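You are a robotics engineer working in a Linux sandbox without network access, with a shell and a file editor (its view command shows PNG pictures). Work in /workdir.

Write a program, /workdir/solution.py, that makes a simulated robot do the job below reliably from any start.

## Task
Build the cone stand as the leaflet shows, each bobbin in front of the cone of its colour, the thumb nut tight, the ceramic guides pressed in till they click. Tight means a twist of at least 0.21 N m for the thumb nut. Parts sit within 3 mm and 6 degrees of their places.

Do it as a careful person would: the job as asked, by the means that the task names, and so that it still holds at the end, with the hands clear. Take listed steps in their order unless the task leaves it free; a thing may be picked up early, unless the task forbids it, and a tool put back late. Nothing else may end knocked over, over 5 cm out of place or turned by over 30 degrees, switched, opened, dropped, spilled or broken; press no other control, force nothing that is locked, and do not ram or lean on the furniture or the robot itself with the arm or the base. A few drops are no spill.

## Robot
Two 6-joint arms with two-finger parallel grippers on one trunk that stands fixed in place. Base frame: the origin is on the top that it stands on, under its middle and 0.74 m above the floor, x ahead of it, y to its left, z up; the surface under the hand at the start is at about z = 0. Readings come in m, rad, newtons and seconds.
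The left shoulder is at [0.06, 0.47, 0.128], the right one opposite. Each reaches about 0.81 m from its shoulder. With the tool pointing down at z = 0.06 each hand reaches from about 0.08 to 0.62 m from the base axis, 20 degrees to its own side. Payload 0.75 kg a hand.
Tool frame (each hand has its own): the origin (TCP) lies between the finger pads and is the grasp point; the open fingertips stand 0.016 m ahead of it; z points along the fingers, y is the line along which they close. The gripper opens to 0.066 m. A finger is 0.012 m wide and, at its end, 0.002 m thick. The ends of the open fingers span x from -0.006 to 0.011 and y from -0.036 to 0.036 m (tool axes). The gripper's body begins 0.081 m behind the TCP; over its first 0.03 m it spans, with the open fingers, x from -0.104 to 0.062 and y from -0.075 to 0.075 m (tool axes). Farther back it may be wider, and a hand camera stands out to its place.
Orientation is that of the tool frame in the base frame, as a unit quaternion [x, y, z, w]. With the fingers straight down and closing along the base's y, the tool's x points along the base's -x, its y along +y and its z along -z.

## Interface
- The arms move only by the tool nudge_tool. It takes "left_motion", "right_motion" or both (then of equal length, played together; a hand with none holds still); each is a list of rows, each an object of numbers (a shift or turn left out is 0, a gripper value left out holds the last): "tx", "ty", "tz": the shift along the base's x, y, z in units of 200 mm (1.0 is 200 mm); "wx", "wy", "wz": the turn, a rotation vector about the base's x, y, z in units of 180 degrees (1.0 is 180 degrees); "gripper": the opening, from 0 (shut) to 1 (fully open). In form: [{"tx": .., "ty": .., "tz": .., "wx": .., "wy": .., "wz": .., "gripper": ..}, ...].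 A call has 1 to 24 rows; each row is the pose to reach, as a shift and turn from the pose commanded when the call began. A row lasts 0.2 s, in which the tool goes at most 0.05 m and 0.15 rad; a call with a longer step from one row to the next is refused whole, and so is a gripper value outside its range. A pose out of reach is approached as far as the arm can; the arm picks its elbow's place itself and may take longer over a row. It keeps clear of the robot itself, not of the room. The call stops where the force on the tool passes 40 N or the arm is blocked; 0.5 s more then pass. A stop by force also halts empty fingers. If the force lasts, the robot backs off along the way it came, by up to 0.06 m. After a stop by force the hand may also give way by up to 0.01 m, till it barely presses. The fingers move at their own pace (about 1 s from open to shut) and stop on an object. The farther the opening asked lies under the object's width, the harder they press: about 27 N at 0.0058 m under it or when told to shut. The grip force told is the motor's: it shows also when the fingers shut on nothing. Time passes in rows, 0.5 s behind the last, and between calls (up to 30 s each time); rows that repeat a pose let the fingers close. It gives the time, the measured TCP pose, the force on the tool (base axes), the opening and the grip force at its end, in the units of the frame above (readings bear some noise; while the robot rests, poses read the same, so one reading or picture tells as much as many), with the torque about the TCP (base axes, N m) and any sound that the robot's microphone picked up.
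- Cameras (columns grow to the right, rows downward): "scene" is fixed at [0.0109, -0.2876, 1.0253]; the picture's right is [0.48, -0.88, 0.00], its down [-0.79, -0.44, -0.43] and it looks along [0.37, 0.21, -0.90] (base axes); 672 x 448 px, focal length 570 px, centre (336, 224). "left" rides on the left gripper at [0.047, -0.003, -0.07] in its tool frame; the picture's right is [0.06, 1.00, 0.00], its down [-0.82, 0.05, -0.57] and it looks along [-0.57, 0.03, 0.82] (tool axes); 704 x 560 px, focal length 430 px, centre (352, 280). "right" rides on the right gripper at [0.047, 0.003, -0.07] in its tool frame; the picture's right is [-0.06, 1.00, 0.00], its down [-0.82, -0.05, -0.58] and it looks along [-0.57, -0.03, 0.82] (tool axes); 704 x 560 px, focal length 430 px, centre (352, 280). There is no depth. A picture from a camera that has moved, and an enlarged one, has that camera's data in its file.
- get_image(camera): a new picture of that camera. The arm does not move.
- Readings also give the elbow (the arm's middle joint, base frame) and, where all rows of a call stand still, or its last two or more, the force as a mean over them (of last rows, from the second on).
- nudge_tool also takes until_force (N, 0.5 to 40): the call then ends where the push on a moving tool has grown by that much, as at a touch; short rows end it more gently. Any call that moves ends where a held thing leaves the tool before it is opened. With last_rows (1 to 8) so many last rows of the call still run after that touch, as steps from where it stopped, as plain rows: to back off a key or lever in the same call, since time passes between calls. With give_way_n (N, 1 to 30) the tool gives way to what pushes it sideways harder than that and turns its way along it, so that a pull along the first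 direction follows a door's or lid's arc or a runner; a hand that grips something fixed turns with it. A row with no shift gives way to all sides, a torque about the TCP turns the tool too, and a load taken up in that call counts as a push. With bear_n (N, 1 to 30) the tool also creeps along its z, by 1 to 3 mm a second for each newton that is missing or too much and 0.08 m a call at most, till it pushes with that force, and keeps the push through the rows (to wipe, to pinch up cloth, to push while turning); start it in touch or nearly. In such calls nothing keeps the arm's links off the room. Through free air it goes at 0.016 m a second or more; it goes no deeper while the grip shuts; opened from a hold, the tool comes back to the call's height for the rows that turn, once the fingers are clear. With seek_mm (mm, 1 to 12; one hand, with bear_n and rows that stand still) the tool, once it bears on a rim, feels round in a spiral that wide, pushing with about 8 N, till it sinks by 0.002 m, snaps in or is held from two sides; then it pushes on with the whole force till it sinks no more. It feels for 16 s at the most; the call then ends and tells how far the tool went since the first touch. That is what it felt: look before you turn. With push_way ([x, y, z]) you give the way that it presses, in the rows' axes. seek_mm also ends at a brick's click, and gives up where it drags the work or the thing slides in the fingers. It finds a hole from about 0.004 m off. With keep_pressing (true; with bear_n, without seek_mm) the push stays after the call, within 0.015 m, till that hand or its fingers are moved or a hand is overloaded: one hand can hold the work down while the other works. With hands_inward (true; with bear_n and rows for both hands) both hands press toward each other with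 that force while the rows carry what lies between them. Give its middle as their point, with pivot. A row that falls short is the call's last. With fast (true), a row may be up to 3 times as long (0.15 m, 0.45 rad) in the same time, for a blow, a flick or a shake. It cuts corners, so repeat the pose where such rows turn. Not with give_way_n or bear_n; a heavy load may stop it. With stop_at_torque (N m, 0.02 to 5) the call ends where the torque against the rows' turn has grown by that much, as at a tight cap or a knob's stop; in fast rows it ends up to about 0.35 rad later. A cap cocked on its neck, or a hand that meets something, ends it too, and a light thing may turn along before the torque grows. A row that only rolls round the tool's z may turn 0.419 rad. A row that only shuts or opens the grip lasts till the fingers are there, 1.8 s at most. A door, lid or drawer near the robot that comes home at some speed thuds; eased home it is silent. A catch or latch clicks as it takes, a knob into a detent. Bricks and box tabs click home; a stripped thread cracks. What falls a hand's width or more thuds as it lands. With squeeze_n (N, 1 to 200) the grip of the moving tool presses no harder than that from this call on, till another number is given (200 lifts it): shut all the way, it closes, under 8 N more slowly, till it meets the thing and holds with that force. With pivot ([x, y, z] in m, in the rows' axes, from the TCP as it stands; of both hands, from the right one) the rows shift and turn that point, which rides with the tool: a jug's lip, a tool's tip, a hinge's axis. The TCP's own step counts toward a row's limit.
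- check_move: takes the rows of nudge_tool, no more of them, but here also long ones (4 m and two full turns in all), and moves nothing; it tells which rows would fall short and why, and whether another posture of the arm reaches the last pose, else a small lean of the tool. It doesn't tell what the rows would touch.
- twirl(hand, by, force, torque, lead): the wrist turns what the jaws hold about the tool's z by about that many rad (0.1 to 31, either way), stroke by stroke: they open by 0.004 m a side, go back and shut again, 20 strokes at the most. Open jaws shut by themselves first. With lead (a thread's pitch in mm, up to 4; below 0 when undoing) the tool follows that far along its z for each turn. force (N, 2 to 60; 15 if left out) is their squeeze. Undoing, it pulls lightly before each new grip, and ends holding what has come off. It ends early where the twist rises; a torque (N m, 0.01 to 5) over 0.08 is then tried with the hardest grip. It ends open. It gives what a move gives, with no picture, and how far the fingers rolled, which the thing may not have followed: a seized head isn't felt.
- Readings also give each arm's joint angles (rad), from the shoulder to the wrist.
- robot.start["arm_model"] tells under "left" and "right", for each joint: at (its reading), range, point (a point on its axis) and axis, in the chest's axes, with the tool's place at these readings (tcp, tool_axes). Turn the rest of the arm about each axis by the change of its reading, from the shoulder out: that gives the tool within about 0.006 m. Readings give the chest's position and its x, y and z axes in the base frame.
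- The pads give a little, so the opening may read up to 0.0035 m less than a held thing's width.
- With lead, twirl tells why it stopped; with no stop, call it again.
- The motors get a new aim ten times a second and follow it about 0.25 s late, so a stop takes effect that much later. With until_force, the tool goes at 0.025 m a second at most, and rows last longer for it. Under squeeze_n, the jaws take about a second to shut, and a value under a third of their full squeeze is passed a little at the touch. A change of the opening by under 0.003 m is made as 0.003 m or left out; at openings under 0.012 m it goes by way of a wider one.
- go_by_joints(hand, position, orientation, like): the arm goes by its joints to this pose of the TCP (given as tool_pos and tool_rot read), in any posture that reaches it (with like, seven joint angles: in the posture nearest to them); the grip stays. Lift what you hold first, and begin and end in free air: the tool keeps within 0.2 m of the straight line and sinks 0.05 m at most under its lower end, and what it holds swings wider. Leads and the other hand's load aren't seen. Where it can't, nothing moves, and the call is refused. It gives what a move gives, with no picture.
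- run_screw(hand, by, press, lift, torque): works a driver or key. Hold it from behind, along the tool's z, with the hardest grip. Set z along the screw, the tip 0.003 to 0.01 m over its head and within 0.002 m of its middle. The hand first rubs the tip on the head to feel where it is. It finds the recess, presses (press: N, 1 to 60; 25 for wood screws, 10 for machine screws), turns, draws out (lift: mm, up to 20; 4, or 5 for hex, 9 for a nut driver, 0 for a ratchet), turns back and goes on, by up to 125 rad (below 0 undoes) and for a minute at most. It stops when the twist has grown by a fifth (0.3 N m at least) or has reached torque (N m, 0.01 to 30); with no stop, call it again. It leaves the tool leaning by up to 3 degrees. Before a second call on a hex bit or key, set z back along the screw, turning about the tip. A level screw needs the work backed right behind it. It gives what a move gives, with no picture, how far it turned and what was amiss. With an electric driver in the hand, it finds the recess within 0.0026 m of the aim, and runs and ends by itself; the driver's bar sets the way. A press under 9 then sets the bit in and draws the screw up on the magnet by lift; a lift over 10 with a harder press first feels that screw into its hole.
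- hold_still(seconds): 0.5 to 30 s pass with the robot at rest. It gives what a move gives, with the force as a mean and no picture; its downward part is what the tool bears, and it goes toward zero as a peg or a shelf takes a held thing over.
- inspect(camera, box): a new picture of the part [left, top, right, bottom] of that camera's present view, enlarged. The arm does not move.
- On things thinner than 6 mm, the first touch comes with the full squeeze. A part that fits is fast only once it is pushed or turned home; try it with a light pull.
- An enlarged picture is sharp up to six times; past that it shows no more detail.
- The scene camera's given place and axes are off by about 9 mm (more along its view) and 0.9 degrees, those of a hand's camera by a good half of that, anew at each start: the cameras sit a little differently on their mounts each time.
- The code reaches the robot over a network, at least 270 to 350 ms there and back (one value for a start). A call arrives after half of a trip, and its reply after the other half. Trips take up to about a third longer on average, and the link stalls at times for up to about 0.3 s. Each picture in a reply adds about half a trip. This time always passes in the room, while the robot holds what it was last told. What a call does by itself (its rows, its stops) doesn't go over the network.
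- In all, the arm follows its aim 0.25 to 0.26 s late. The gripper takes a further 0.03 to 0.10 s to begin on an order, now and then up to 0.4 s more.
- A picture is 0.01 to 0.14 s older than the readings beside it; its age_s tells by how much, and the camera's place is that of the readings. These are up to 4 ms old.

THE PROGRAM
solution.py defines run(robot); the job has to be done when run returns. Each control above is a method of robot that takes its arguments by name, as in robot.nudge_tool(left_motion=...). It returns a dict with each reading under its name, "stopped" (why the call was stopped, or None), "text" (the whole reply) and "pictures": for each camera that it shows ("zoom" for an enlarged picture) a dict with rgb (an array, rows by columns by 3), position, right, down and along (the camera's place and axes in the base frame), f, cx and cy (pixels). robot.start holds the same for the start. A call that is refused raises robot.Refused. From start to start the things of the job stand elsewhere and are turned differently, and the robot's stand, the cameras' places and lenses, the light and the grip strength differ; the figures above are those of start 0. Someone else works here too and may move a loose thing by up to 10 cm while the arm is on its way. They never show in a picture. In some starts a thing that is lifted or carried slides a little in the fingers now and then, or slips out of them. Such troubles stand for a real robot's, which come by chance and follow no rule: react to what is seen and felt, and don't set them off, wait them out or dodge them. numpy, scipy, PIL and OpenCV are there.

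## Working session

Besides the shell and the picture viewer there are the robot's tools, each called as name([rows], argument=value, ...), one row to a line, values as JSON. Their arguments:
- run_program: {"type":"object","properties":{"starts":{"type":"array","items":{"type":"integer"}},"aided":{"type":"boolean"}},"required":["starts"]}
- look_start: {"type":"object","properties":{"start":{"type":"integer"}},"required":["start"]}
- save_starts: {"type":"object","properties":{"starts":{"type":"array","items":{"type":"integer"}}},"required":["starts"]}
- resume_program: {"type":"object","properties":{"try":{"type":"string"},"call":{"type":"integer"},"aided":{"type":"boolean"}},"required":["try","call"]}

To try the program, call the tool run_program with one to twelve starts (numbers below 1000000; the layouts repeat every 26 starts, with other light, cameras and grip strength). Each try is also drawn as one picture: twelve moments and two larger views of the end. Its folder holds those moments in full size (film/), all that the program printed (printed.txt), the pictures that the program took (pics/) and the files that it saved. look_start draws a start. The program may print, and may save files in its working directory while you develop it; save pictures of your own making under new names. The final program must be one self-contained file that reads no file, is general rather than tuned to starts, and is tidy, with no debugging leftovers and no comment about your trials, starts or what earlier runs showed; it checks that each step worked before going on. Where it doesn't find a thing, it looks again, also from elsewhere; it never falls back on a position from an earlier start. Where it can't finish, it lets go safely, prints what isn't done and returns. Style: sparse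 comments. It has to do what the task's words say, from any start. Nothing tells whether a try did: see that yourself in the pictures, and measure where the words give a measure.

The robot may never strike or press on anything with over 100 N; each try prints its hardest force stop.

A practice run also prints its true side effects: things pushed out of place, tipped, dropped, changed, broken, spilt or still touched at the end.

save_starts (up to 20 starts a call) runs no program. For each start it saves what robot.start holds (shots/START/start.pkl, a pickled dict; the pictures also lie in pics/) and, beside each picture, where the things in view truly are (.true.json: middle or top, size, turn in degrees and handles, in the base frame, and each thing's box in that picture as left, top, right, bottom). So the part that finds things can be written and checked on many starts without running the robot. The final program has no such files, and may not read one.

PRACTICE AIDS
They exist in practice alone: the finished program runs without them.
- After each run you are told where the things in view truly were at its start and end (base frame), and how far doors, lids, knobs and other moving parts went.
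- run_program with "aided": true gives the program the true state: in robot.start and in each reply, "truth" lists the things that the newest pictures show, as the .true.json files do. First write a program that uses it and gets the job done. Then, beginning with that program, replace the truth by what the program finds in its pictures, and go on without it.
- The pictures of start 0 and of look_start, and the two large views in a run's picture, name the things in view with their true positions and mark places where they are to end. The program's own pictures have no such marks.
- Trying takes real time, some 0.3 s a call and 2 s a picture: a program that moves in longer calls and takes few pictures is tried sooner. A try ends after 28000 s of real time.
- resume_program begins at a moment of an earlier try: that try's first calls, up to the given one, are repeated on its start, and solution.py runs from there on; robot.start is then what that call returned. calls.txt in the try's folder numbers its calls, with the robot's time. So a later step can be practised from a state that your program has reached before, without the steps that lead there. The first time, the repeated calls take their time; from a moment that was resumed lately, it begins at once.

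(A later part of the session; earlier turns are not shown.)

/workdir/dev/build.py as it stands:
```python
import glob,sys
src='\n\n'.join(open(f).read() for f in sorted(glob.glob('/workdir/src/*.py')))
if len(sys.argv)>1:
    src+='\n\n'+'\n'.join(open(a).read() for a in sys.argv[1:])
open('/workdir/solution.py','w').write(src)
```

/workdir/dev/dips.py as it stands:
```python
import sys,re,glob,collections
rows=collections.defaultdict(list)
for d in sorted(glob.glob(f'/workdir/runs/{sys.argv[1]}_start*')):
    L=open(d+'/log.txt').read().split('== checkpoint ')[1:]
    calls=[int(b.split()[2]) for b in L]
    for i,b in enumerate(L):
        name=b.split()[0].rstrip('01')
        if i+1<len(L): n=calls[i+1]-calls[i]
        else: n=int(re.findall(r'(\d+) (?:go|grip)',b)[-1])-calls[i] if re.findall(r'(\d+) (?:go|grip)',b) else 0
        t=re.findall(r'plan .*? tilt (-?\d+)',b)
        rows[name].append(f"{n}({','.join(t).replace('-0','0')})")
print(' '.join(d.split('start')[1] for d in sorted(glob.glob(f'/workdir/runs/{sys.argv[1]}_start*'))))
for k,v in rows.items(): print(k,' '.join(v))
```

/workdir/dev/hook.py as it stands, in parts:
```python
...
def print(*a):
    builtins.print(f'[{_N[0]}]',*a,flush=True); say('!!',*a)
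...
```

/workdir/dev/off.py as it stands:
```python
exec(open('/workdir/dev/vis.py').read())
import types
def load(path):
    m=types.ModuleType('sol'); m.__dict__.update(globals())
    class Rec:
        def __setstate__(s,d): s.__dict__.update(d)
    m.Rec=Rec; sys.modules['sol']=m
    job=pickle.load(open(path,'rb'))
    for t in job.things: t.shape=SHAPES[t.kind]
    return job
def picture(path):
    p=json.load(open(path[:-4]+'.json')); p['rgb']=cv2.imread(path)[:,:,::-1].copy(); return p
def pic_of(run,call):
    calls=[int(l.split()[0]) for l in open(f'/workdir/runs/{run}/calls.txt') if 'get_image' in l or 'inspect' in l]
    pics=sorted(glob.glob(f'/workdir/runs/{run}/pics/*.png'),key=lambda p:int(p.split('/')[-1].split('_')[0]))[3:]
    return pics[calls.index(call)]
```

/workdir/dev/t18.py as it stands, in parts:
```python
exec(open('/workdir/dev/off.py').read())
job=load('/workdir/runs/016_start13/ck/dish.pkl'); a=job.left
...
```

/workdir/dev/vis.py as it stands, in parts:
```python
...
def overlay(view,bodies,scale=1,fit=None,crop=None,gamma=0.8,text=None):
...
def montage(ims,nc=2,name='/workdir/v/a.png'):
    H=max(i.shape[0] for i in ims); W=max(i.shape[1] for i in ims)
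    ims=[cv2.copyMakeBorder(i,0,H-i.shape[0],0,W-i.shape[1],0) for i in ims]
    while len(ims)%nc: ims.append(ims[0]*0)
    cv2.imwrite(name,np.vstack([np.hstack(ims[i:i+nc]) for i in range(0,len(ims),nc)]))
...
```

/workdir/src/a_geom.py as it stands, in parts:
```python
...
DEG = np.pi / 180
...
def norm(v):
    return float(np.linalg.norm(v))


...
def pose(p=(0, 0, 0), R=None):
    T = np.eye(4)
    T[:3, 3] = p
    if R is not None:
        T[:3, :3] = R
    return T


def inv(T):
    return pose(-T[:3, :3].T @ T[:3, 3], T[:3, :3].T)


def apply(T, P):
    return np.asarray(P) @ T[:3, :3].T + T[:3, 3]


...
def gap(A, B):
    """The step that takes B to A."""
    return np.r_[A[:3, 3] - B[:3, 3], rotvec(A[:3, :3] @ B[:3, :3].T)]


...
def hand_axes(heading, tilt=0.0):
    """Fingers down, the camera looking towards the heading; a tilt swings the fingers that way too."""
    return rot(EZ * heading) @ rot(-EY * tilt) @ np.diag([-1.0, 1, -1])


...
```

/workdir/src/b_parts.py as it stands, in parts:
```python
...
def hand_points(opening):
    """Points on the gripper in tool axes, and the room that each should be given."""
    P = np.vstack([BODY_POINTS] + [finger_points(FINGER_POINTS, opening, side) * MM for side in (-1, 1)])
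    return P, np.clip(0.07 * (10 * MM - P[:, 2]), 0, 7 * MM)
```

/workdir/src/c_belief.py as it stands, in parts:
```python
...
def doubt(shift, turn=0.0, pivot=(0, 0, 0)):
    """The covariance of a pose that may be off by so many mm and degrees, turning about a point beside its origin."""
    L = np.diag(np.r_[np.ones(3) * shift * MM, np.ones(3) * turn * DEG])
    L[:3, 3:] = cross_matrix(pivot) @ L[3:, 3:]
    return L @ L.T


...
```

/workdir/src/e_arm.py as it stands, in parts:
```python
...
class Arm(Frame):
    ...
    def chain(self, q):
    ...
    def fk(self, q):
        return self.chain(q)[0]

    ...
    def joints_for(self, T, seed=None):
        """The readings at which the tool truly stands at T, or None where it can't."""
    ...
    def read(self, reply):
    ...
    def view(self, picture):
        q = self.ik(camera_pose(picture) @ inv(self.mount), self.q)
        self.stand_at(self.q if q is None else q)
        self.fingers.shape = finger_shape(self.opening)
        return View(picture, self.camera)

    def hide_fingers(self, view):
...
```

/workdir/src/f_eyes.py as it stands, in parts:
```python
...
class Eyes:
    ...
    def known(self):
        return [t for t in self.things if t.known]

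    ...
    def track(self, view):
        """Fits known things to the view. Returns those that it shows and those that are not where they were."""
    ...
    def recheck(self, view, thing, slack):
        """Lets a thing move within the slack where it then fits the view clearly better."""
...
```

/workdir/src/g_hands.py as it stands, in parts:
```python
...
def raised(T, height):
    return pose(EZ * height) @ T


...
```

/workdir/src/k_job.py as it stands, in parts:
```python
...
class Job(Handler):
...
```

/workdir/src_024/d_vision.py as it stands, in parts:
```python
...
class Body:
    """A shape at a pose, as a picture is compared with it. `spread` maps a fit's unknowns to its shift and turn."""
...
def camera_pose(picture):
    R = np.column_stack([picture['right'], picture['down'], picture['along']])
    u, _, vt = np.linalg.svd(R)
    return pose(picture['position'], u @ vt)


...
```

View /workdir/v/a.png

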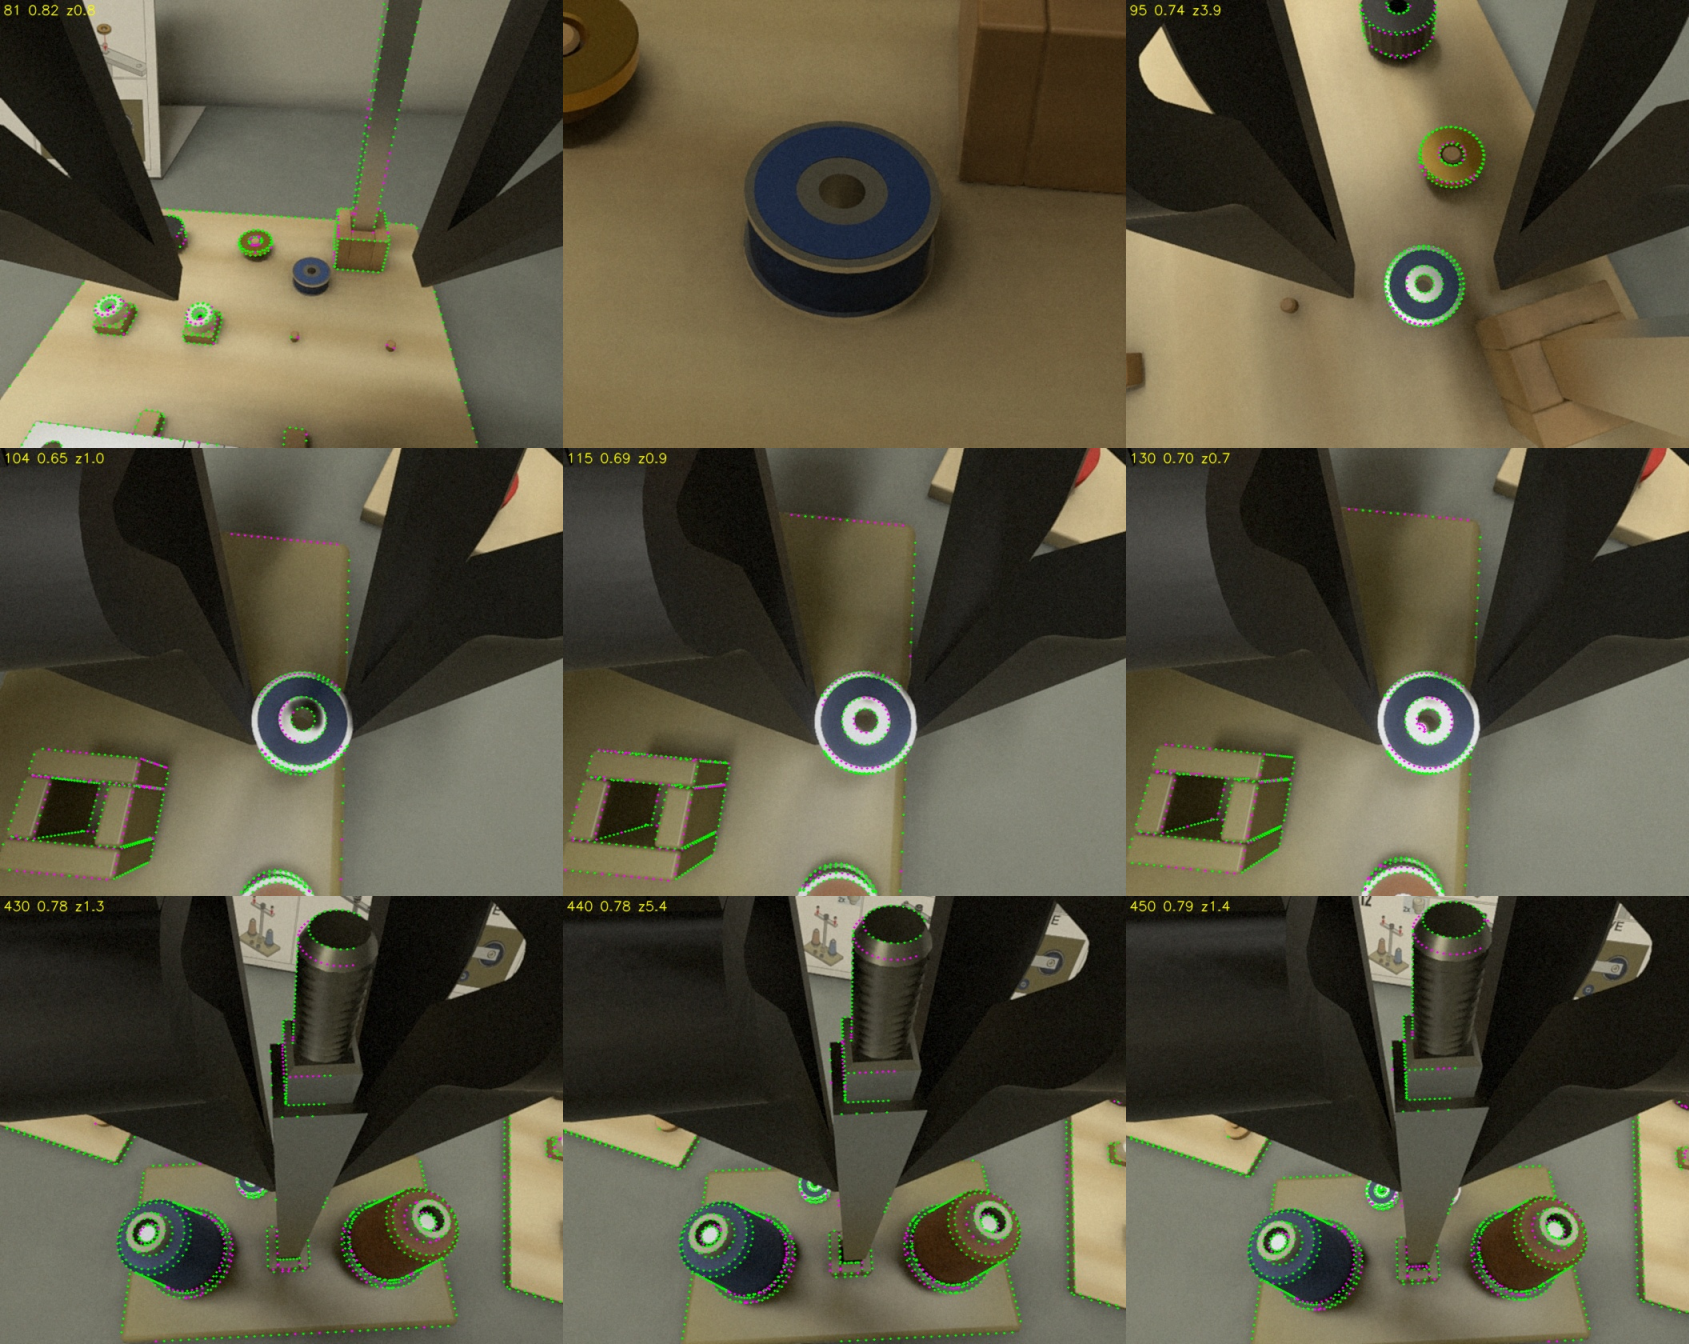

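```bash
cd /workdir && for s in 110 114 116 126; do echo "== $s"; grep -B4 -A9 "does not show" runs/025_start$s/log.txt | grep -v "go miss\|off \[\|grip" | sed 's/np.float64//g' | cut -c1-170; done
```

```text
== 110
  [342] track 0.80 z1.7 0.4s base77 righ87 bobb71 bobb75 mast84 guid75 wash57 nut71 guid63 dish88 felt62 cone87
  [345] track 0.80 z1.8 1.6s base59 righ92 bobb82 bobb81 mast88 guid78 wash67 nut75 guid53 guid72 dish75 MISS cone 0.39 MISS spindle 0.23 MISS dish 0.22 MISS felt -0.02 M
!! the cone does not show where it should be; trying again
  [349] track 0.84 z3.1 0.7s base72 left87 righ93 bobb87 bobb87 mast89 wash67 nut75 guid46 guid67 spin72 dish81 dish89 felt82 cone84 cone91
== checkpoint mast0 call 349 cpu 144 18:22:29
  [352] track 0.85 z2.7 0.3s righ92 mast87 wash67 nut56 guid64
plan mast right Seat tilt -0 take 1 at [ 449. -395.  122.] 0.1s
  [354] track 0.82 z1.4 0.2s righ92 mast73 wash68 nut71
== 114
  [66] track 0.64 z0.3 0.7s base58 MISS bobbin 0.36
  [66] track 0.64 z0.1 0.8s base58 MISS bobbin 0.37
!! the bobbin does not show where it should be; trying again
  [70] track 0.64 z1.5 0.5s base69 bobb43
  [72] track 0.67 z0.9 0.2s base68 bobb51
  [75] track 0.63 z0.8 0.5s base62 bobb49
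== 116
  [98] recheck moved bobbin [ 0.97  0.1  -1.06] [-0.75  5.67  0.17] score 0.85
  [98] track 0.72 z1.4 0.5s base40 left66 bobb68 dish74 dish61 felt88 felt82 hold63 MISS bobbin 0.72
  [98] track 0.76 z0.7 0.7s left65 bobb69 dish75 dish63 felt88 felt82 hold63 MISS bobbin 0.72 MISS base 0.40
!! the bobbin does not show where it should be; trying again
  [102] track 0.73 z2.2 0.7s base43 left56 bobb76 dish80 dish66 felt89 felt83 hold69 hold73 MISS bobbin 0.70
  [102] track 0.73 z0.7 0.6s base44 left55 bobb76 dish80 dish66 felt90 felt84 hold69 hold76 MISS bobbin 0.70
!! the bobbin does not show where it should be; trying again
  [106] track 0.74 z2.3 0.3s base66 bobb80 bobb51
  [112] track 0.82 z1.8 0.3s base82 left87 righ76 bobb80 guid71 spin75 cone76
plan bobbin right Seat tilt -0 take 50 at [ 301. -211.    5.] 0.0s
  [114] track 0.82 z2.4 0.2s base89 left63 bobb75
--
  [422] track 0.84 z1.5 0.9s base75 left82 bobb76 bobb75 mast76 spin65 dish87 dish82 felt72 cone89 cone87 MISS spindle 0.05
  [425] track 0.80 z2.0 1.8s base67 left91 bobb74 bobb46 spin55 dish79 dish77 felt64 cone89 cone89 MISS spindle 0.03 MISS mast 0.40
!! the mast does not show where it should be; trying again
  [429] track 0.83 z1.9 1.3s base73 left89 bobb74 bobb73 mast79 spin62 dish88 dish79 felt64 cone86 cone87 MISS spindle -0.01
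== checkpoint guidearm0 call 429 cpu 138 18:22:45
  [431] track 0.81 z2.2 0.5s righ85 guid82 wash72 nut69 guid75 guid71
plan guide arm right Seat tilt -0 take 90 at [ 294. -438.   21.] 0.2s
  [433] track 0.79 z1.9 0.2s righ85 guid72 guid47
--
  [629] wide try [('base', 0.28)]
  [629] track 0.71 z2.8 8.0s guid54 dish77 dish40 felt31 cone74 cone36 MISS washer 0.40 MISS nut 0.44 MISS spindle 0.24 MISS spindle 0.30 MISS mast 0.62 MISS guide arm 0.
!! the base does not show where it should be; trying again
  [633] track 0.78 z3.6 1.3s base63 left90 righ80 mast54 guid78 wash54 nut81 guid71 guid63 dish77 felt69 cone52 cone83 MISS bobbin 0.35 MISS spindle 0.35 MISS spindle 0.3
  [635] track 0.78 z3.4 0.4s base74 left75 mast78 guid79 wash43 nut73 guid78 spin45 spin40 dish86 dish88 felt80 cone84 cone78
  [637] track 0.79 z1.3 1.1s base71 left73 mast76 guid81 wash42 nut74 guid75 spin44 dish79 dish85 felt79 cone89 cone81 MISS spindle 0.40 MISS holder -0.06
== 126
  [239] wide try [('base', 0.37)]
  [239] track 0.75 z1.2 7.2s righ90 guid57 MISS spindle 0.08 MISS felt 0.37 MISS dish 0.27 MISS base 0.36
  [239] wide try [('base', 0.37)]
  [239] track 0.75 z0.4 5.7s righ89 guid58 MISS spindle 0.08 MISS felt 0.37 MISS dish 0.27 MISS base 0.36
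!! the felt does not show where it should be; trying again
  [243] recheck moved felt [-3.27  0.22  2.5 ] [-1.42 -2.    0.09] score 0.74
  [243] track 0.81 z2.0 0.3s base77 righ91 guid85 nut69 guid61 spin71 dish71 dish93 felt53 felt66
  [245] track 0.79 z2.3 0.4s base82 righ87 guid82 nut45 guid56 spin68 dish65 dish91 felt54 felt62
```

```bash
cd /workdir && python3 - <<'EOF'
import cv2,numpy as np
fs=['025_start110/ov/0345','025_start114/ov/0066','025_start116/ov/0098','025_start116/ov/0425','025_start116/ov/0629','025_start126/ov/0239']
ims=[cv2.resize(cv2.imread(f'runs/{f}.jpg'),None,fx=.85,fy=.85,interpolation=cv2.INTER_AREA) for f in fs]
cv2.imwrite('v/a.png',np.vstack([np.hstack(ims[:3]),np.hstack(ims[3:])]))
EOF
grep -h "\[345\]" runs/025_start110/log.txt; grep -h "\[629\]" runs/025_start116/log.txt; grep -B12 "\[629\] wide" runs/025_start116/log.txt | cut -c1-200;  grep -B12 -m1 "\[239\] wide" runs/025_start126/log.txt | cut -c1-200
```

```text
  [345] track 0.80 z1.8 1.6s base59 righ92 bobb82 bobb81 mast88 guid78 wash67 nut75 guid53 guid72 dish75 MISS cone 0.39 MISS spindle 0.23 MISS dish 0.22 MISS felt -0.02 MISS holder 0.08
  [629] wide try [('base', 0.28)]
  [629] track 0.71 z2.8 8.0s guid54 dish77 dish40 felt31 cone74 cone36 MISS washer 0.40 MISS nut 0.44 MISS spindle 0.24 MISS spindle 0.30 MISS mast 0.62 MISS guide arm 0.78 MISS holder -0.09 MISS base 0.44 MISS left tray 0.71 MISS bobbin 0.43 MISS bobbin 0.40
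      622 go miss [-0.7 -1.1  2.8] [ 0.5 -0.   0.3] F [2. 9. 7.] 14.4
    off [0.5 1.  3.3] tilt 0.5
  [623] track 0.78 z1.5 1.3s base63 left69 mast77 guid81 wash41 nut58 guid73 dish85 dish85 felt80 cone89 cone81 MISS spindle 0.33 MISS spindle 0.24 MISS holder -0.00
    off [-0.1  0.8  2.9] tilt 0.6
    off [-0.1  0.8  2.9] tilt 0.6
      624 go miss [-1.2 -0.9  2.6] [ 0.3 -0.2 -0.2] F [ 1. -4. -2.] 14.4
  [625] track 0.72 z2.4 1.3s base66 left52 mast58 guid53 guid73 dish87 dish82 felt82 cone89 cone81 MISS washer 0.31 MISS nut 0.21 MISS spindle 0.30 MISS spindle 0.29 MISS holder -0.09
    off [0.5 0.5 2.8] tilt 0.5
      626 go miss [-1.7 -0.7  4.1] [ 0.5  0.  -0.1] F [-1. -2.  4.] 14.4
  [627] track 0.68 z2.4 1.1s base61 left52 mast52 guid45 guid70 dish85 dish84 felt80 cone87 cone77 MISS washer 0.26 MISS nut 0.18 MISS spindle 0.34 MISS spindle 0.32 MISS holder -0.12
    off [0.9 0.2 2.2] tilt 0.6
      628 go miss [-2.8 -0.2  4.7] [0.6 0.2 0.1] F [-1.  4. 10.] 14.5
  [629] wide try [('base', 0.28)]
      233 go miss [ 0.6 -0.7 -1.5] [ 0.1 -0.   0.1] F [ 1. -3.  3.] 41.7
    off [-0.4  0.8 85.6] tilt 0.1
      234 go miss [-0.6 -0.6 -2.6] [0.2 0.1 0.1] F [-0. -3. -1.] 41.7
    off [ 0.7  0.4 86.5] tilt 0.2
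      235 go miss [-0.7 -0.5 -2.8] [0.1 0.  0.1] F [ 2. -9.  2.] 41.7
    off [ 0.8  0.3 84.2] tilt 0.1
      236 go miss [-0.4 -0.5 -0.4] [-0.2 -0.1  0.1] F [ 2. -5.  3.] 41.7
    off [ 0.5  0.5 75.7] tilt 0.2
  [237] track 0.78 z1.5 0.3s base76 righ89 guid75 spin52 dish89 felt65
    off [ 0.6  1.1 75.7] tilt 0.3
    off [ 0.6  1.1 75.7] tilt 0.3
      238 go miss [-0.6  0.8 -0. ] [-0.  -0.1 -0.1] F [-0.  4.  1.] 41.7
  [239] wide try [('base', 0.37)]
```

View /workdir/v/a.png

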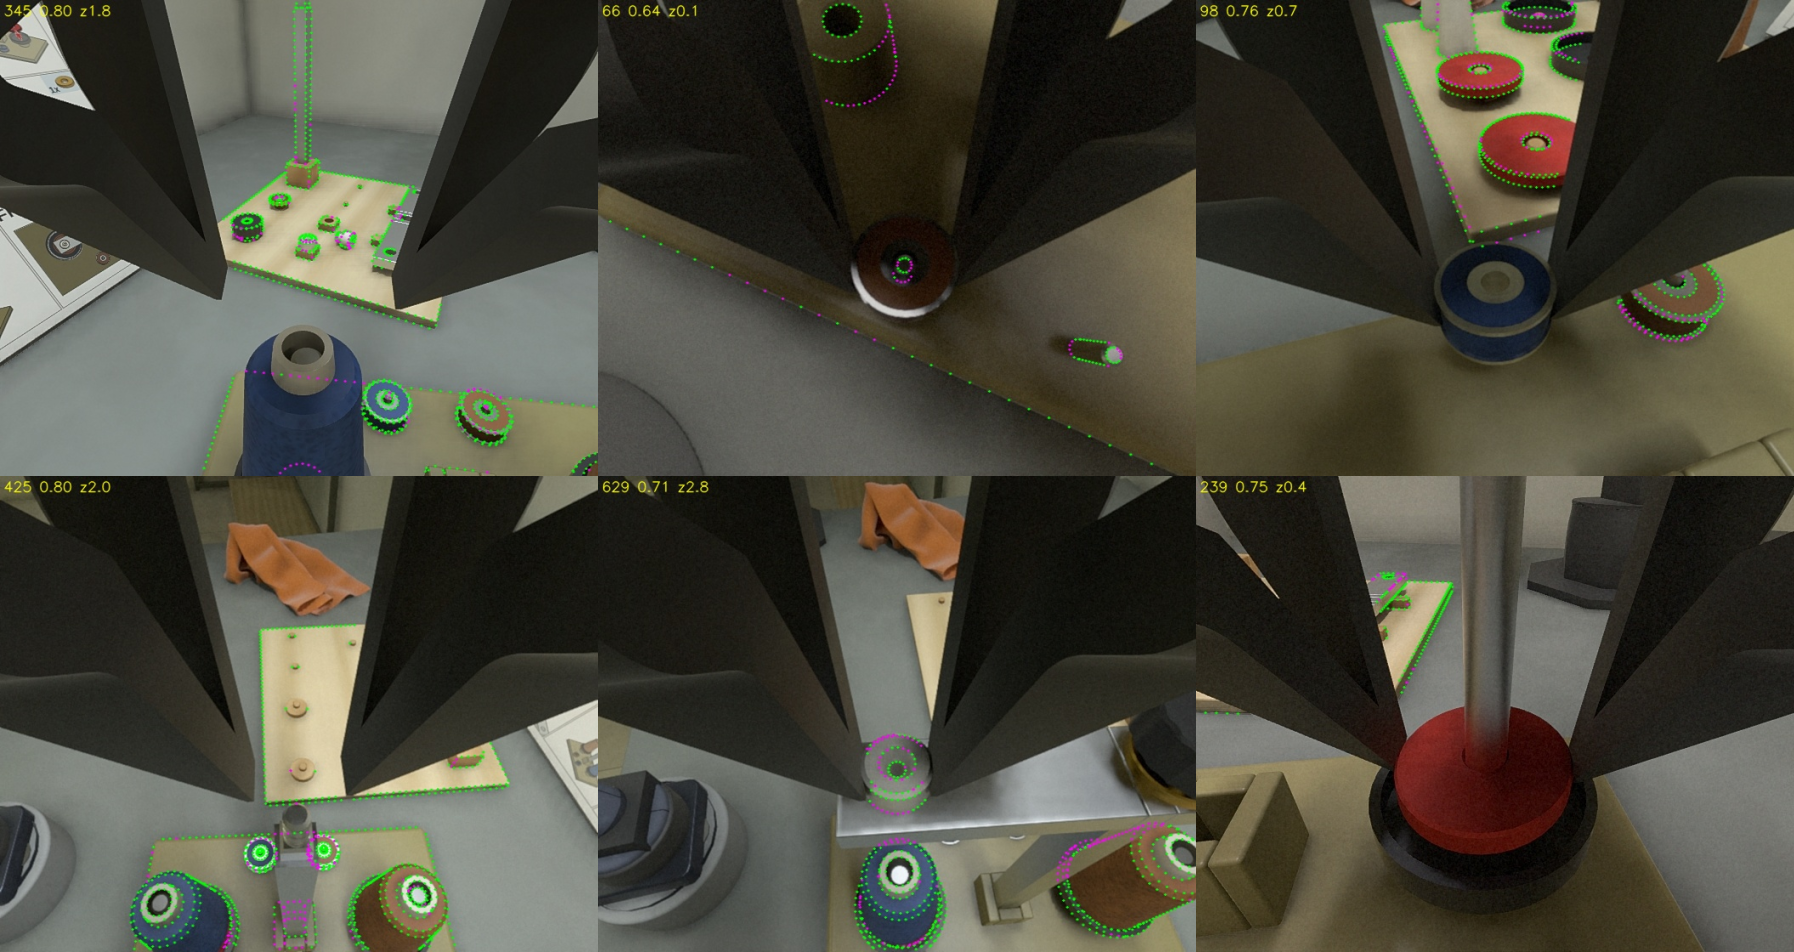

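```bash
cd /workdir
cp -r src src_025
cat > dev/t26.py <<'EOF'
def run(robot):
    import pickle
    job=Job(robot); arm=job.left; rng=np.random.default_rng(1); out=[]
    while len(out)<450:
        r,a=rng.uniform(0.1,0.36),rng.uniform(-100,50)*DEG
        p=arm.shoulder*(1,1,0)+(r*np.cos(a),r*np.sin(a),rng.uniform(0.01,0.2))
        T=pose(p,hand_axes(a+rng.uniform(-130,130)*DEG,rng.uniform(-55,55)*DEG))
        q=arm.joints_for(T)
        if q is None: continue
        up=arm.joints_for(raised(T,0.12),q)
        if up is None: continue
        rows=[]
        for qq in list(np.linspace(arm.q,up,13)[1:])+list(np.linspace(up,q,6)[1:]):
            d=gap(arm.fk(qq),arm.command)
            rows.append(dict(zip(('tx','ty','tz','wx','wy','wz'),map(float,np.r_[d[:3]/0.2,d[3:]/np.pi]))))
        try: r=robot.check_move(left_motion=rows)
        except robot.Refused as e: r={'text':'refused '+str(e)}
        if len(out)<3: print({k:v for k,v in r.items()})
        out.append((q,up,r['text']))
    pickle.dump(out,open('data.pkl','wb'))
EOF
python3 dev/build.py dev/t26.py
```

```text
(no output)
```

run_program(starts=[0])

```text
start 0: the program ran to its end; ended at 164 s after 450 calls; force stops 0; side effects: none; picture: runs/026_start0/film.png
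truly, at the start (base frame, m): cone stand base middle [0.331, -0.147, 0.021], turned 31.0 degrees; square mast middle [0.448, -0.493, 0.121], turned -92.0 degrees; spindle middle [0.331, 0.044, 0.062], turned 81.0 degrees; cone dish middle [0.358, 0.217, 0.015], turned 81.0 degrees; felt pad middle [0.261, 0.127, 0.02], turned 81.0 degrees; cone holder middle [0.26, 0.252, 0.027], turned 110.0 degrees; brown thread cone middle [0.428, 0.115, 0.05], turned 81.0 degrees; large brown bobbin middle [0.391, -0.52, 0.015], turned 176.0 degrees; spindle middle [0.411, 0.031, 0.062], turned 81.0 degrees; cone dish middle [0.344, 0.128, 0.015], turned 81.0 degrees; felt pad middle [0.25, 0.05, 0.02], turned 81.0 degrees; cone holder middle [0.275, 0.192, 0.027], turned 81.0 degrees; blue thread cone middle [0.442, 0.204, 0.05], turned 81.0 degrees; large blue bobbin middle [0.375, -0.45, 0.015], turned 88.0 degrees; guide arm middle [0.301, -0.418, 0.022], turned -92.0 degrees; thick washer middle [0.446, -0.418, 0.019], turned 88.0 degrees
truly, at the end (base frame, m): cone stand base middle [0.331, -0.147, 0.021], turned 31.0 degrees; square mast middle [0.448, -0.493, 0.121], turned -92.0 degrees; spindle middle [0.331, 0.044, 0.062], turned 81.0 degrees; cone dish middle [0.358, 0.217, 0.015], turned 81.0 degrees; felt pad middle [0.261, 0.127, 0.02], turned 81.0 degrees; cone holder middle [0.26, 0.252, 0.027], turned 110.0 degrees; brown thread cone middle [0.428, 0.115, 0.05], turned 81.0 degrees; large brown bobbin middle [0.391, -0.52, 0.015], turned 176.0 degrees; spindle middle [0.411, 0.031, 0.062], turned 81.0 degrees; cone dish middle [0.344, 0.128, 0.015], turned 81.0 degrees; felt pad middle [0.25, 0.05, 0.02], turned 81.0 degrees; cone holder middle [0.275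, 0.192, 0.027], turned 81.0 degrees; blue thread cone middle [0.442, 0.204, 0.05], turned 81.0 degrees; large blue bobbin middle [0.375, -0.45, 0.015], turned 88.0 degrees; guide arm middle [0.301, -0.418, 0.022], turned -92.0 degrees; thick washer middle [0.446, -0.418, 0.019], turned 88.0 degrees
{'stopped': None, 'text': 'every row is in reach', 'every row is in reach': '', 'pictures': {}}
{'stopped': None, 'text': 'every row is in reach', 'every row is in reach': '', 'pictures': {}}
{'stopped': None, 'text': 'every row is in reach', 'every row is in reach': '', 'pictures': {}}
```

```bash
cd /workdir && export OMP_NUM_THREADS=1 && cat > /tmp/t1.py <<'EOF'
exec(open('/workdir/dev/off.py').read())
import collections,re
D=pickle.load(open('/workdir/runs/026_start0/data.pkl','rb'))
job=load('/workdir/runs/025_start126/ck/0281_holder1.pkl'); arm=job.left
print(collections.Counter(re.sub(r'[\d.]+','N',t)[:200] for q,u,t in D).most_common(8))
rows=[]
for q,u,t in D:
    T,o,a=arm.chain(q); w=T[:3,3]-.2*T[:3,2]
    P=apply(T,hand_points(.066)[0]); sh=arm.shoulder
    rad=np.linalg.norm((P-sh)[:,:2],axis=1)
    rows.append((t.startswith('every'),q[2],norm((w-sh)[:2]),w[2],rad.min(),rad[P[:,2]<.2].min(initial=1),q[4],q[3],q[5]))
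R=np.array(rows,float)
print(R[R[:,0]==0][np.argsort(-R[R[:,0]==0][:,2])][:40])
print((R[:,0]==0).sum())
EOF
python3 /tmp/t1.py
```

```text
[('every row is in reach', 390), ("left hand would fall short: row N, N, N (row N: the arm would meet the robot's body; short by N m and N rad; no clear posture reaches the last pose from here)", 18), ("left hand would fall short: row N, N (row N: the arm would meet the robot's body; short by N m and N rad; no clear posture reaches the last pose from here)", 7), ("left hand would fall short: row N (row N: the arm would meet the robot's body; short by N m and N rad; no clear posture reaches the last pose from here; it does with the tool turned by [N, N, N] rad a", 6), ("left hand would fall short: row N (row N: the arm would meet the robot's body; short by N m and N rad; no clear posture reaches the last pose from here; it does with the tool turned by [N, N, -N] rad ", 6), ('left hand would fall short: row N, N, N, N, N, N, N (row N: joint N at its end (N is at the shoulder); short by N m and N rad; another posture of the arm reaches the last pose)', 4), ('left hand would fall short: row N, N, N, N, N, N (row N: joint N at its end (N is at the shoulder); short by N m and N rad; another posture of the arm reaches the last pose)', 4), ("left hand would fall short: row N (row N: the arm would meet the robot's body; short by N m and N rad; no clear posture reaches the last pose from here)", 3)]
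[[ 0.    1.89  0.4   0.16  0.25  0.25  1.5  -0.4  -0.4 ]
 [ 0.    1.88  0.4   0.2   0.26  0.26  1.57  0.43 -2.65]
 [ 0.    2.06  0.31  0.31  0.23  0.23  1.14 -0.04 -2.1 ]
 [ 0.    2.15  0.31  0.27  0.24  0.24  1.11 -0.9  -1.22]
 [ 0.    2.23  0.25  0.32  0.17  0.18  1.18 -0.03 -2.03]
 [ 0.    2.46  0.24  0.22  0.14  0.14  1.18 -0.59 -0.74]
 [ 0.    2.41  0.24  0.27  0.17  0.17  0.88 -0.56 -1.6 ]
 [ 0.    2.48  0.23  0.22  0.1   0.1   1.35 -0.27 -0.34]
 [ 0.    2.58  0.22  0.15  0.08  0.08  1.3   0.43 -2.91]
 [ 0.    2.57  0.21  0.21  0.1   0.1   1.16  0.13  0.19]
 [ 0.    2.49  0.21  0.26  0.1   0.1   1.38 -0.29 -0.5 ]
 [ 0.    2.68  0.2   0.14  0.06  0.06  1.2  -0.54 -0.23]
 [ 0.    2.6   0.19  0.23  0.08  0.08  1.14 -0.39 -0.74]
 [ 0.    2.65  0.18  0.22  0.1   0.1   1.01  0.14  0.42]
 [ 0.    2.58  0.18  0.26  0.11  0.11  0.9  -0.22 -1.9 ]
 [ 0.    2.64  0.18  0.23  0.08  0.08  1.09  0.29  0.63]
 [ 0.    2.68  0.18  0.2   0.09  0.09  0.88 -0.48 -0.86]
 [ 0.    2.73  0.18  0.15  0.09  0.09  1.07 -0.98  2.72]
 [ 0.    2.65  0.18  0.23  0.08  0.08  1.17 -0.13 -0.29]
 [ 0.    2.67  0.18  0.21  0.08  0.08  0.97 -0.23  2.53]
 [ 0.    2.7   0.18  0.2   0.06  0.06  1.16  0.47  0.5 ]
 [ 0.    2.72  0.18  0.18  0.05  0.05  1.12 -0.39 -0.37]
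 [ 0.    2.66  0.17  0.23  0.1   0.1   0.85 -0.17 -1.41]
 [ 0.    2.73  0.17  0.18  0.04  0.04  1.29  0.45 -2.8 ]
 [ 0.    2.76  0.16  0.19  0.09  0.09  0.68  0.8  -2.01]
 [ 0.    2.77  0.16  0.18  0.08  0.08  1.01 -0.95 -0.7 ]
 [ 0.    2.7   0.16  0.23  0.06  0.06  1.32  0.56 -2.44]
 [ 0.    2.68  0.16  0.24  0.08  0.08  1.02 -0.45  1.9 ]
 [ 0.    2.73  0.15  0.23  0.03  0.03  1.53  0.57  0.56]
 [ 0.    2.74  0.15  0.22  0.08  0.08  0.81 -0.4   1.71]
 [ 0.    2.8   0.15  0.19  0.07  0.07  0.85 -0.71 -0.9 ]
 [ 0.    2.7   0.15  0.25  0.06  0.06  0.97 -0.01 -1.14]
 [ 0.    2.84  0.15  0.16  0.03  0.03  1.12 -0.62 -0.33]
 [ 0.    2.81  0.14  0.19  0.04  0.04  1.18  0.56 -2.6 ]
 [ 0.    2.76  0.14  0.23  0.05  0.05  1.26 -0.61  2.33]
 [ 0.    2.67  0.14  0.27  0.05  0.05  1.24  0.32  1.13]
 [ 0.    2.84  0.14  0.19  0.04  0.04  0.97 -0.5  -0.72]
 [ 0.    2.64  0.13  0.28  0.06  0.06  1.19  0.1  -1.73]
 [ 0.    2.68  0.13  0.27  0.06  0.06  1.14  0.17  1.39]
 [ 0.    2.33  0.13  0.39  0.06  0.12  1.5  -0.24 -1.94]]
60
```

```bash
cd /workdir && export OMP_NUM_THREADS=1 && cat >> /tmp/t1.py <<'EOF'
print('-----')
for (q,u,t),r in zip(D,R):
    if r[0]==0 and (r[2]>.2 or 'body' not in t): print(q,u,r[2:5],t[28:150])
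body=np.array(['body' in t for q,u,t in D])
for lo,hi in ((0,.04),(.04,.06),(.06,.08),(.08,.09),(.09,.1),(.1,.11),(.11,.12),(.12,.14),(.14,.3)):
    m=(R[:,4]>=lo)&(R[:,4]<hi); print(lo,hi,m.sum(),body[m].sum())
EOF
python3 /tmp/t1.py | awk '/-----/{f=1} f'
```

```text
-----
[ 1.57 -0.24  2.41 -0.56  0.88 -1.6 ] [ 1.57 -0.4   2.11 -0.44  1.28 -1.85] [0.24 0.27 0.17] row 11, 12, 13, 14, 15, 16, 17 (row 11: joint 6 at its end (1 is at the shoulder); short by 0.005 m and 1.361 rad; another
[ 0.62 -0.14  2.57  0.13  1.16  0.19] [ 0.62 -0.42  2.33  0.12  1.68  0.26] [0.21 0.21 0.1 ] row 15, 16, 17 (row 15: the arm would meet the robot's body; short by 0.014 m and 0.0 rad; no clear posture reaches the la
[ 1.69 -0.79  2.33 -0.24  1.5  -1.94] [ 1.69 -0.7   1.88 -0.25  1.86 -2.03] [0.13 0.39 0.06] row 11, 12, 13, 14, 15, 16, 17 (row 11: joint 6 at its end (1 is at the shoulder); short by 0.006 m and 1.326 rad; another
[ 1.71 -0.02  2.15 -0.9   1.11 -1.22] [ 1.71 -0.16  1.88 -0.8   1.38 -1.54] [0.31 0.27 0.24] row 12, 13, 14, 15, 16, 17 (row 12: joint 6 at its end (1 is at the shoulder); short by 0.004 m and 1.326 rad; another pos
[ 2.05 -0.29  2.8  -0.71  0.85 -0.9 ] [ 2.05 -0.66  2.54 -0.52  1.37 -1.3 ] [0.15 0.19 0.07] row 11, 12, 13, 14, 15, 16, 17 (row 11: joint 6 at its end (1 is at the shoulder); short by 0.009 m and 1.693 rad; no clea
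[ 2.94 -1.21  2.79 -0.56  1.85  2.  ] [ 2.94 -1.12  2.37 -0.64  2.12  1.8 ] [0.04 0.29 0.  ] row 12, 16, 17 (row 12: joint 1, 5 at its end (1 is at the shoulder); short by 0.005 m and 0.017 rad; no clear posture rea
[ 1.74  0.45  1.89 -0.4   1.5  -0.4 ] [ 1.74  0.23  1.77 -0.41  1.82 -0.54] [0.4  0.16 0.25] row 17 (row 17: the arm would meet the robot's body; short by 0.016 m and 0.0 rad; no clear posture reaches the last pose 
[ 0.8   0.36  1.88  0.43  1.57 -2.65] [ 0.8   0.18  1.7   0.45  1.89 -2.49] [0.4  0.2  0.26] row 12, 13, 14, 15, 16, 17 (row 12: joint 6 at its end (1 is at the shoulder); short by 0.003 m and 0.82 rad; another post
[ 2.31 -0.36  2.84 -0.5   0.97 -0.72] [ 2.31 -0.72  2.56 -0.41  1.55 -1.01] [0.14 0.19 0.04] row 12, 13, 14, 15, 16, 17 (row 12: joint 6 at its end (1 is at the shoulder); short by 0.01 m and 1.78 rad; no clear post
[ 0.86 -0.29  2.49 -0.29  1.38 -0.5 ] [ 0.86 -0.47  2.19 -0.3   1.83 -0.64] [0.21 0.26 0.1 ] row 17 (row 17: the arm would meet the robot's body; short by 0.006 m and 0.0 rad; no clear posture reaches the last pose 
[ 1.55 -0.28  2.23 -0.03  1.18 -2.03] [ 1.55 -0.35  1.88 -0.03  1.59 -2.04] [0.25 0.32 0.17] row 11, 12, 13, 14, 15, 16, 17 (row 11: joint 6 at its end (1 is at the shoulder); short by 0.007 m and 1.414 rad; another
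[ 1.66 -0.09  2.06 -0.04  1.14 -2.1 ] [ 1.66 -0.17  1.74 -0.04  1.55 -2.12] [0.31 0.31 0.23] row 10, 11, 12, 13, 14, 15, 16, 17 (row 10: joint 6 at its end (1 is at the shoulder); short by 0.008 m and 1.588 rad; ano
[-0.5   0.12  2.58  0.43  1.3  -2.91] [-0.5  -0.28  2.43  0.43  1.8  -2.68] [0.22 0.15 0.08] row 15, 16, 17 (row 15: the arm would meet the robot's body; short by 0.022 m and 0.0 rad; no clear posture reaches the la
[ 1.87 -0.36  2.66 -0.17  0.85 -1.41] [ 1.87 -0.6   2.37 -0.13  1.38 -1.5 ] [0.17 0.23 0.1 ] row 12, 13, 14, 15, 16, 17 (row 12: joint 6 at its end (1 is at the shoulder); short by 0.01 m and 1.606 rad; another post
[ 2.1  -0.13  2.48 -0.27  1.35 -0.34] [ 2.1  -0.38  2.24 -0.27  1.82 -0.47] [0.23 0.22 0.1 ] row 16, 17 (row 16: the arm would meet the robot's body; short by 0.009 m and 0.0 rad; no clear posture reaches the last p
[ 1.6  -0.41  2.58 -0.22  0.9  -1.9 ] [ 1.6  -0.58  2.26 -0.17  1.38 -2.  ] [0.18 0.26 0.11] row 11, 12, 13, 14, 15, 16, 17 (row 11: joint 6 at its end (1 is at the shoulder); short by 0.008 m and 1.361 rad; another
[ 2.18 -0.1   2.46 -0.59  1.18 -0.74] [ 2.18 -0.34  2.22 -0.54  1.58 -1.  ] [0.24 0.22 0.14] row 12, 13, 14, 15, 16, 17 (row 12: joint 6 at its end (1 is at the shoulder); short by 0.008 m and 1.902 rad; another pos
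0 0.04 27 16
0.04 0.06 43 15
0.06 0.08 26 6
0.08 0.09 20 3
0.09 0.1 23 6
0.1 0.11 15 1
0.11 0.12 24 0
0.12 0.14 40 0
0.14 0.3 230 1
```

```bash
cd /workdir && export OMP_NUM_THREADS=1 && cat >> /tmp/t1.py <<'EOF'
print('=====')
for H in (0.1,0.15,0.2,0.25):
  d=[]
  for q,u,t in D:
    T=arm.fk(q); P=apply(T,hand_points(.066)[0]); rad=np.linalg.norm((P-arm.shoulder)[:,:2],axis=1)
    d.append(np.hypot(rad,np.maximum(P[:,2]-H,0)).min())
  d=np.array(d); print(H,np.sort(d[body])[::-1][:12]*1e3)
  for lim in (.11,.12): print('   ',lim,'elbow of the rest',R[body&(d>lim),1], (d>lim).sum())
EOF
python3 /tmp/t1.py | awk '/=====/{f=1} f'; grep -n "guide0" -A45 runs/025_start109/log.txt | grep "off\|grip\|go miss" | head -40; for s in 106 110 112 114 116 120 123 125 128; do awk '/checkpoint guide[01]/{f=1} f' runs/025_start$s/log.txt | grep -B1 "grip 2[0-9]" | grep off | tr '\n' ' '; echo; done
```

```text
=====
0.1 [252.76 104.4  103.35  98.53  96.25  94.54  94.22  93.34  93.04  84.47  82.89  80.73]
    0.11 elbow of the rest [1.89] 353
    0.12 elbow of the rest [1.89] 336
0.15 [252.76 104.4   98.51  97.79  95.24  94.49  94.22  93.04  84.47  84.09  80.24  77.47]
    0.11 elbow of the rest [1.89] 327
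    0.12 elbow of the rest [1.89] 304
0.2 [252.76 104.4   97.79  96.17  95.24  94.49  94.22  93.04  84.47  84.09  80.24  77.47]
    0.11 elbow of the rest [1.89] 308
    0.12 elbow of the rest [1.89] 281
0.25 [252.76 104.4   97.79  96.17  95.24  94.49  94.22  93.04  84.47  84.09  80.24  77.47]
    0.11 elbow of the rest [1.89] 301
    0.12 elbow of the rest [1.89] 274
738-    off [ 160.5 -312.6 -192.4] tilt 2.4
741-      648 go miss [-0.9 -0.4  0.2] [0.1 0.5 0.3] F [1. 0. 2.] 30.0
743-      650 go miss [0.9 0.4 0.2] [0.2 0.1 0.3] F [ 0. -0.  2.] 30.0
744-      651 go miss [0.7 0.3 0.3] [0.1 0.1 0.2] F [ 6.  2. -2.] 30.0
745-  652 grip 14.3
747-      656 go miss [ 0.3  2.4 -0.6] [-0.2 -0.1  0.2] F [3. 9. 4.] 14.3
749-      658 go miss [-0.1  1.1 -0.4] [-0.   0.1  0.1] F [1. 6. 2.] 14.3
750-    off [-0.1  1.1 12.6] tilt 0.1
751-      659 go miss [ 0.2  0.6 -0.2] [-0.1  0.1 -0.2] F [2. 4. 1.] 14.3
752-    off [ 0.2  0.5 10.8] tilt 0.1
753-      660 go miss [-0.7 -0.7  2.1] [0.2 0.  0.2] F [1. 5. 2.] 14.3
754-    off [-0.7 -0.5  2.6] tilt 0.2
756-    off [-0.2 -1.2  2.4] tilt 0.2
757-    off [-0.2 -1.2  2.4] tilt 0.2
758-      662 go miss [-0.4  0.6  1.5] [ 0.2 -0.1 -0.1] F [-0. -0.  1.] 14.3
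760-    off [ 0.5 -0.1  2. ] tilt 0.3
761-  664 grip 21.3
763-    off [0.  0.  0.9] tilt 0.4
765-  669 grip 0.0
766-      670 go miss [-0.8  0.7 -1. ] [ 0.1  0.  -0. ] F [3. 8. 4.] 0.0
767-      671 go miss [-0.9  0.2 -1.2] [0.  0.1 0. ] F [-1. -1. -3.] 0.0
768-      672 go miss [ 0.5 -0.1 -0.4] [ 0.1  0.  -0.1] F [ 1.  2. -0.] 0.0
769-      673 go miss [-0.8 -0.9  3.8] [ 0.5 -0.1  0.2] F [0. 4. 4.] 0.0
771-      674 go miss [-3.8  0.1  5.4] [0.9 0.1 0.3] F [-2. -0. 10.] 0.0
772-      675 go miss [-0.3 -0.9  1. ] [ 0.2  0.1 -0.1] F [-1. -7. -5.] 0.0
774-    off [-0.1  0.   0.9] tilt 0.3
777-    off [  19.9 -254.  -204.1] tilt 0.5
780-      682 go miss [-0.2 -0.2 -1.2] [ 0.1  0.1 -0.1] F [-0. -1.  1.] 29.7
    off [-1.   0.5  0.6] tilt 0.1     off [ 0.4 -1.2  2. ] tilt 0.5 
    off [ 0.1 -0.2  1. ] tilt 0.3     off [0.3 0.1 1.9] tilt 0.4 
    off [-0.9 -0.3  1.4] tilt 0.1     off [-0.3 -0.1  1.4] tilt 0.5 
    off [-0.9  0.7  1.5] tilt 0.2     off [-0.   0.3  2.1] tilt 0.5 
    off [-0.5  0.1  1.4] tilt 0.5     off [-0.1 -0.4  1.3] tilt 0.5 
    off [-0.7 -0.2  1.7] tilt 0.2     off [-1.2 -0.6  1.1] tilt 0.5 
    off [-1.3  0.2  1.1] tilt 0.1     off [-0.  -0.2  1.5] tilt 0.2 
    off [-0.2 -0.3  1.1] tilt 0.3     off [ 0.8 -0.5  1.8] tilt 0.4 
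    off [-0.4 -0.   1.8] tilt 0.4     off [-0.4 -0.2  1.4] tilt 0.4 
```

```bash
cd /workdir && export OMP_NUM_THREADS=1 && cat > /tmp/t1.py <<'EOF'
exec(open('/workdir/dev/off.py').read())
ims=[]
for run,ck,call,armn,kind,op in (('025_start110','0349_mast0',345,'left',('cone',1),.046),('025_start116','0429_guidearm0',425,'right',('mast',0),.02),('025_start126','0254_holder0',239,'left',('dish',1),.042)):
    job=load(f'/workdir/runs/{run}/ck/{ck}.pkl'); arm=getattr(job,armn); arm.opening=op
    part=job.placed[kind]
    p=picture(pic_of(run,call)); arm.q=arm.joints_for(camera_pose(p)@inv(arm.mount))
    v=arm.hide_fingers(arm.view(p))
    ims.append(overlay(v,[Body(t.shape,t.T) for t in job.known()],.85))
    job.recheck(v,part,doubt((1,1,8),4))
    sh,mi=job.track(v); print(run,[(t.kind,round(t.support,2)) for t in sh],[(t.kind,round(t.support,2)) for t in mi])
    ims.append(overlay(v,[Body(t.shape,t.T) for t in job.known()],.85))
montage(ims[::2]+ims[1::2],3)
EOF
python3 /tmp/t1.py
```

```text
025_start110 [('base', 0.7), ('right tray', 0.92), ('bobbin', 0.82), ('bobbin', 0.81), ('mast', 0.88), ('guide arm', 0.8), ('washer', 0.67), ('nut', 0.73), ('guide', 0.52), ('guide', 0.72), ('spindle', 0.63), ('dish', 0.78), ('cone', 0.91)] []
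025_start116 [('base', 0.79), ('left tray', 0.87), ('bobbin', 0.77), ('bobbin', 0.68), ('mast', 0.81), ('spindle', 0.54), ('dish', 0.8), ('dish', 0.79), ('felt', 0.64), ('cone', 0.88), ('cone', 0.88)] [('spindle', 0.01)]
025_start126 [('right tray', 0.89), ('guide arm', 0.59)] [('spindle', 0.07), ('dish', 0.36), ('felt', -0.0), ('base', 0.37)]
```

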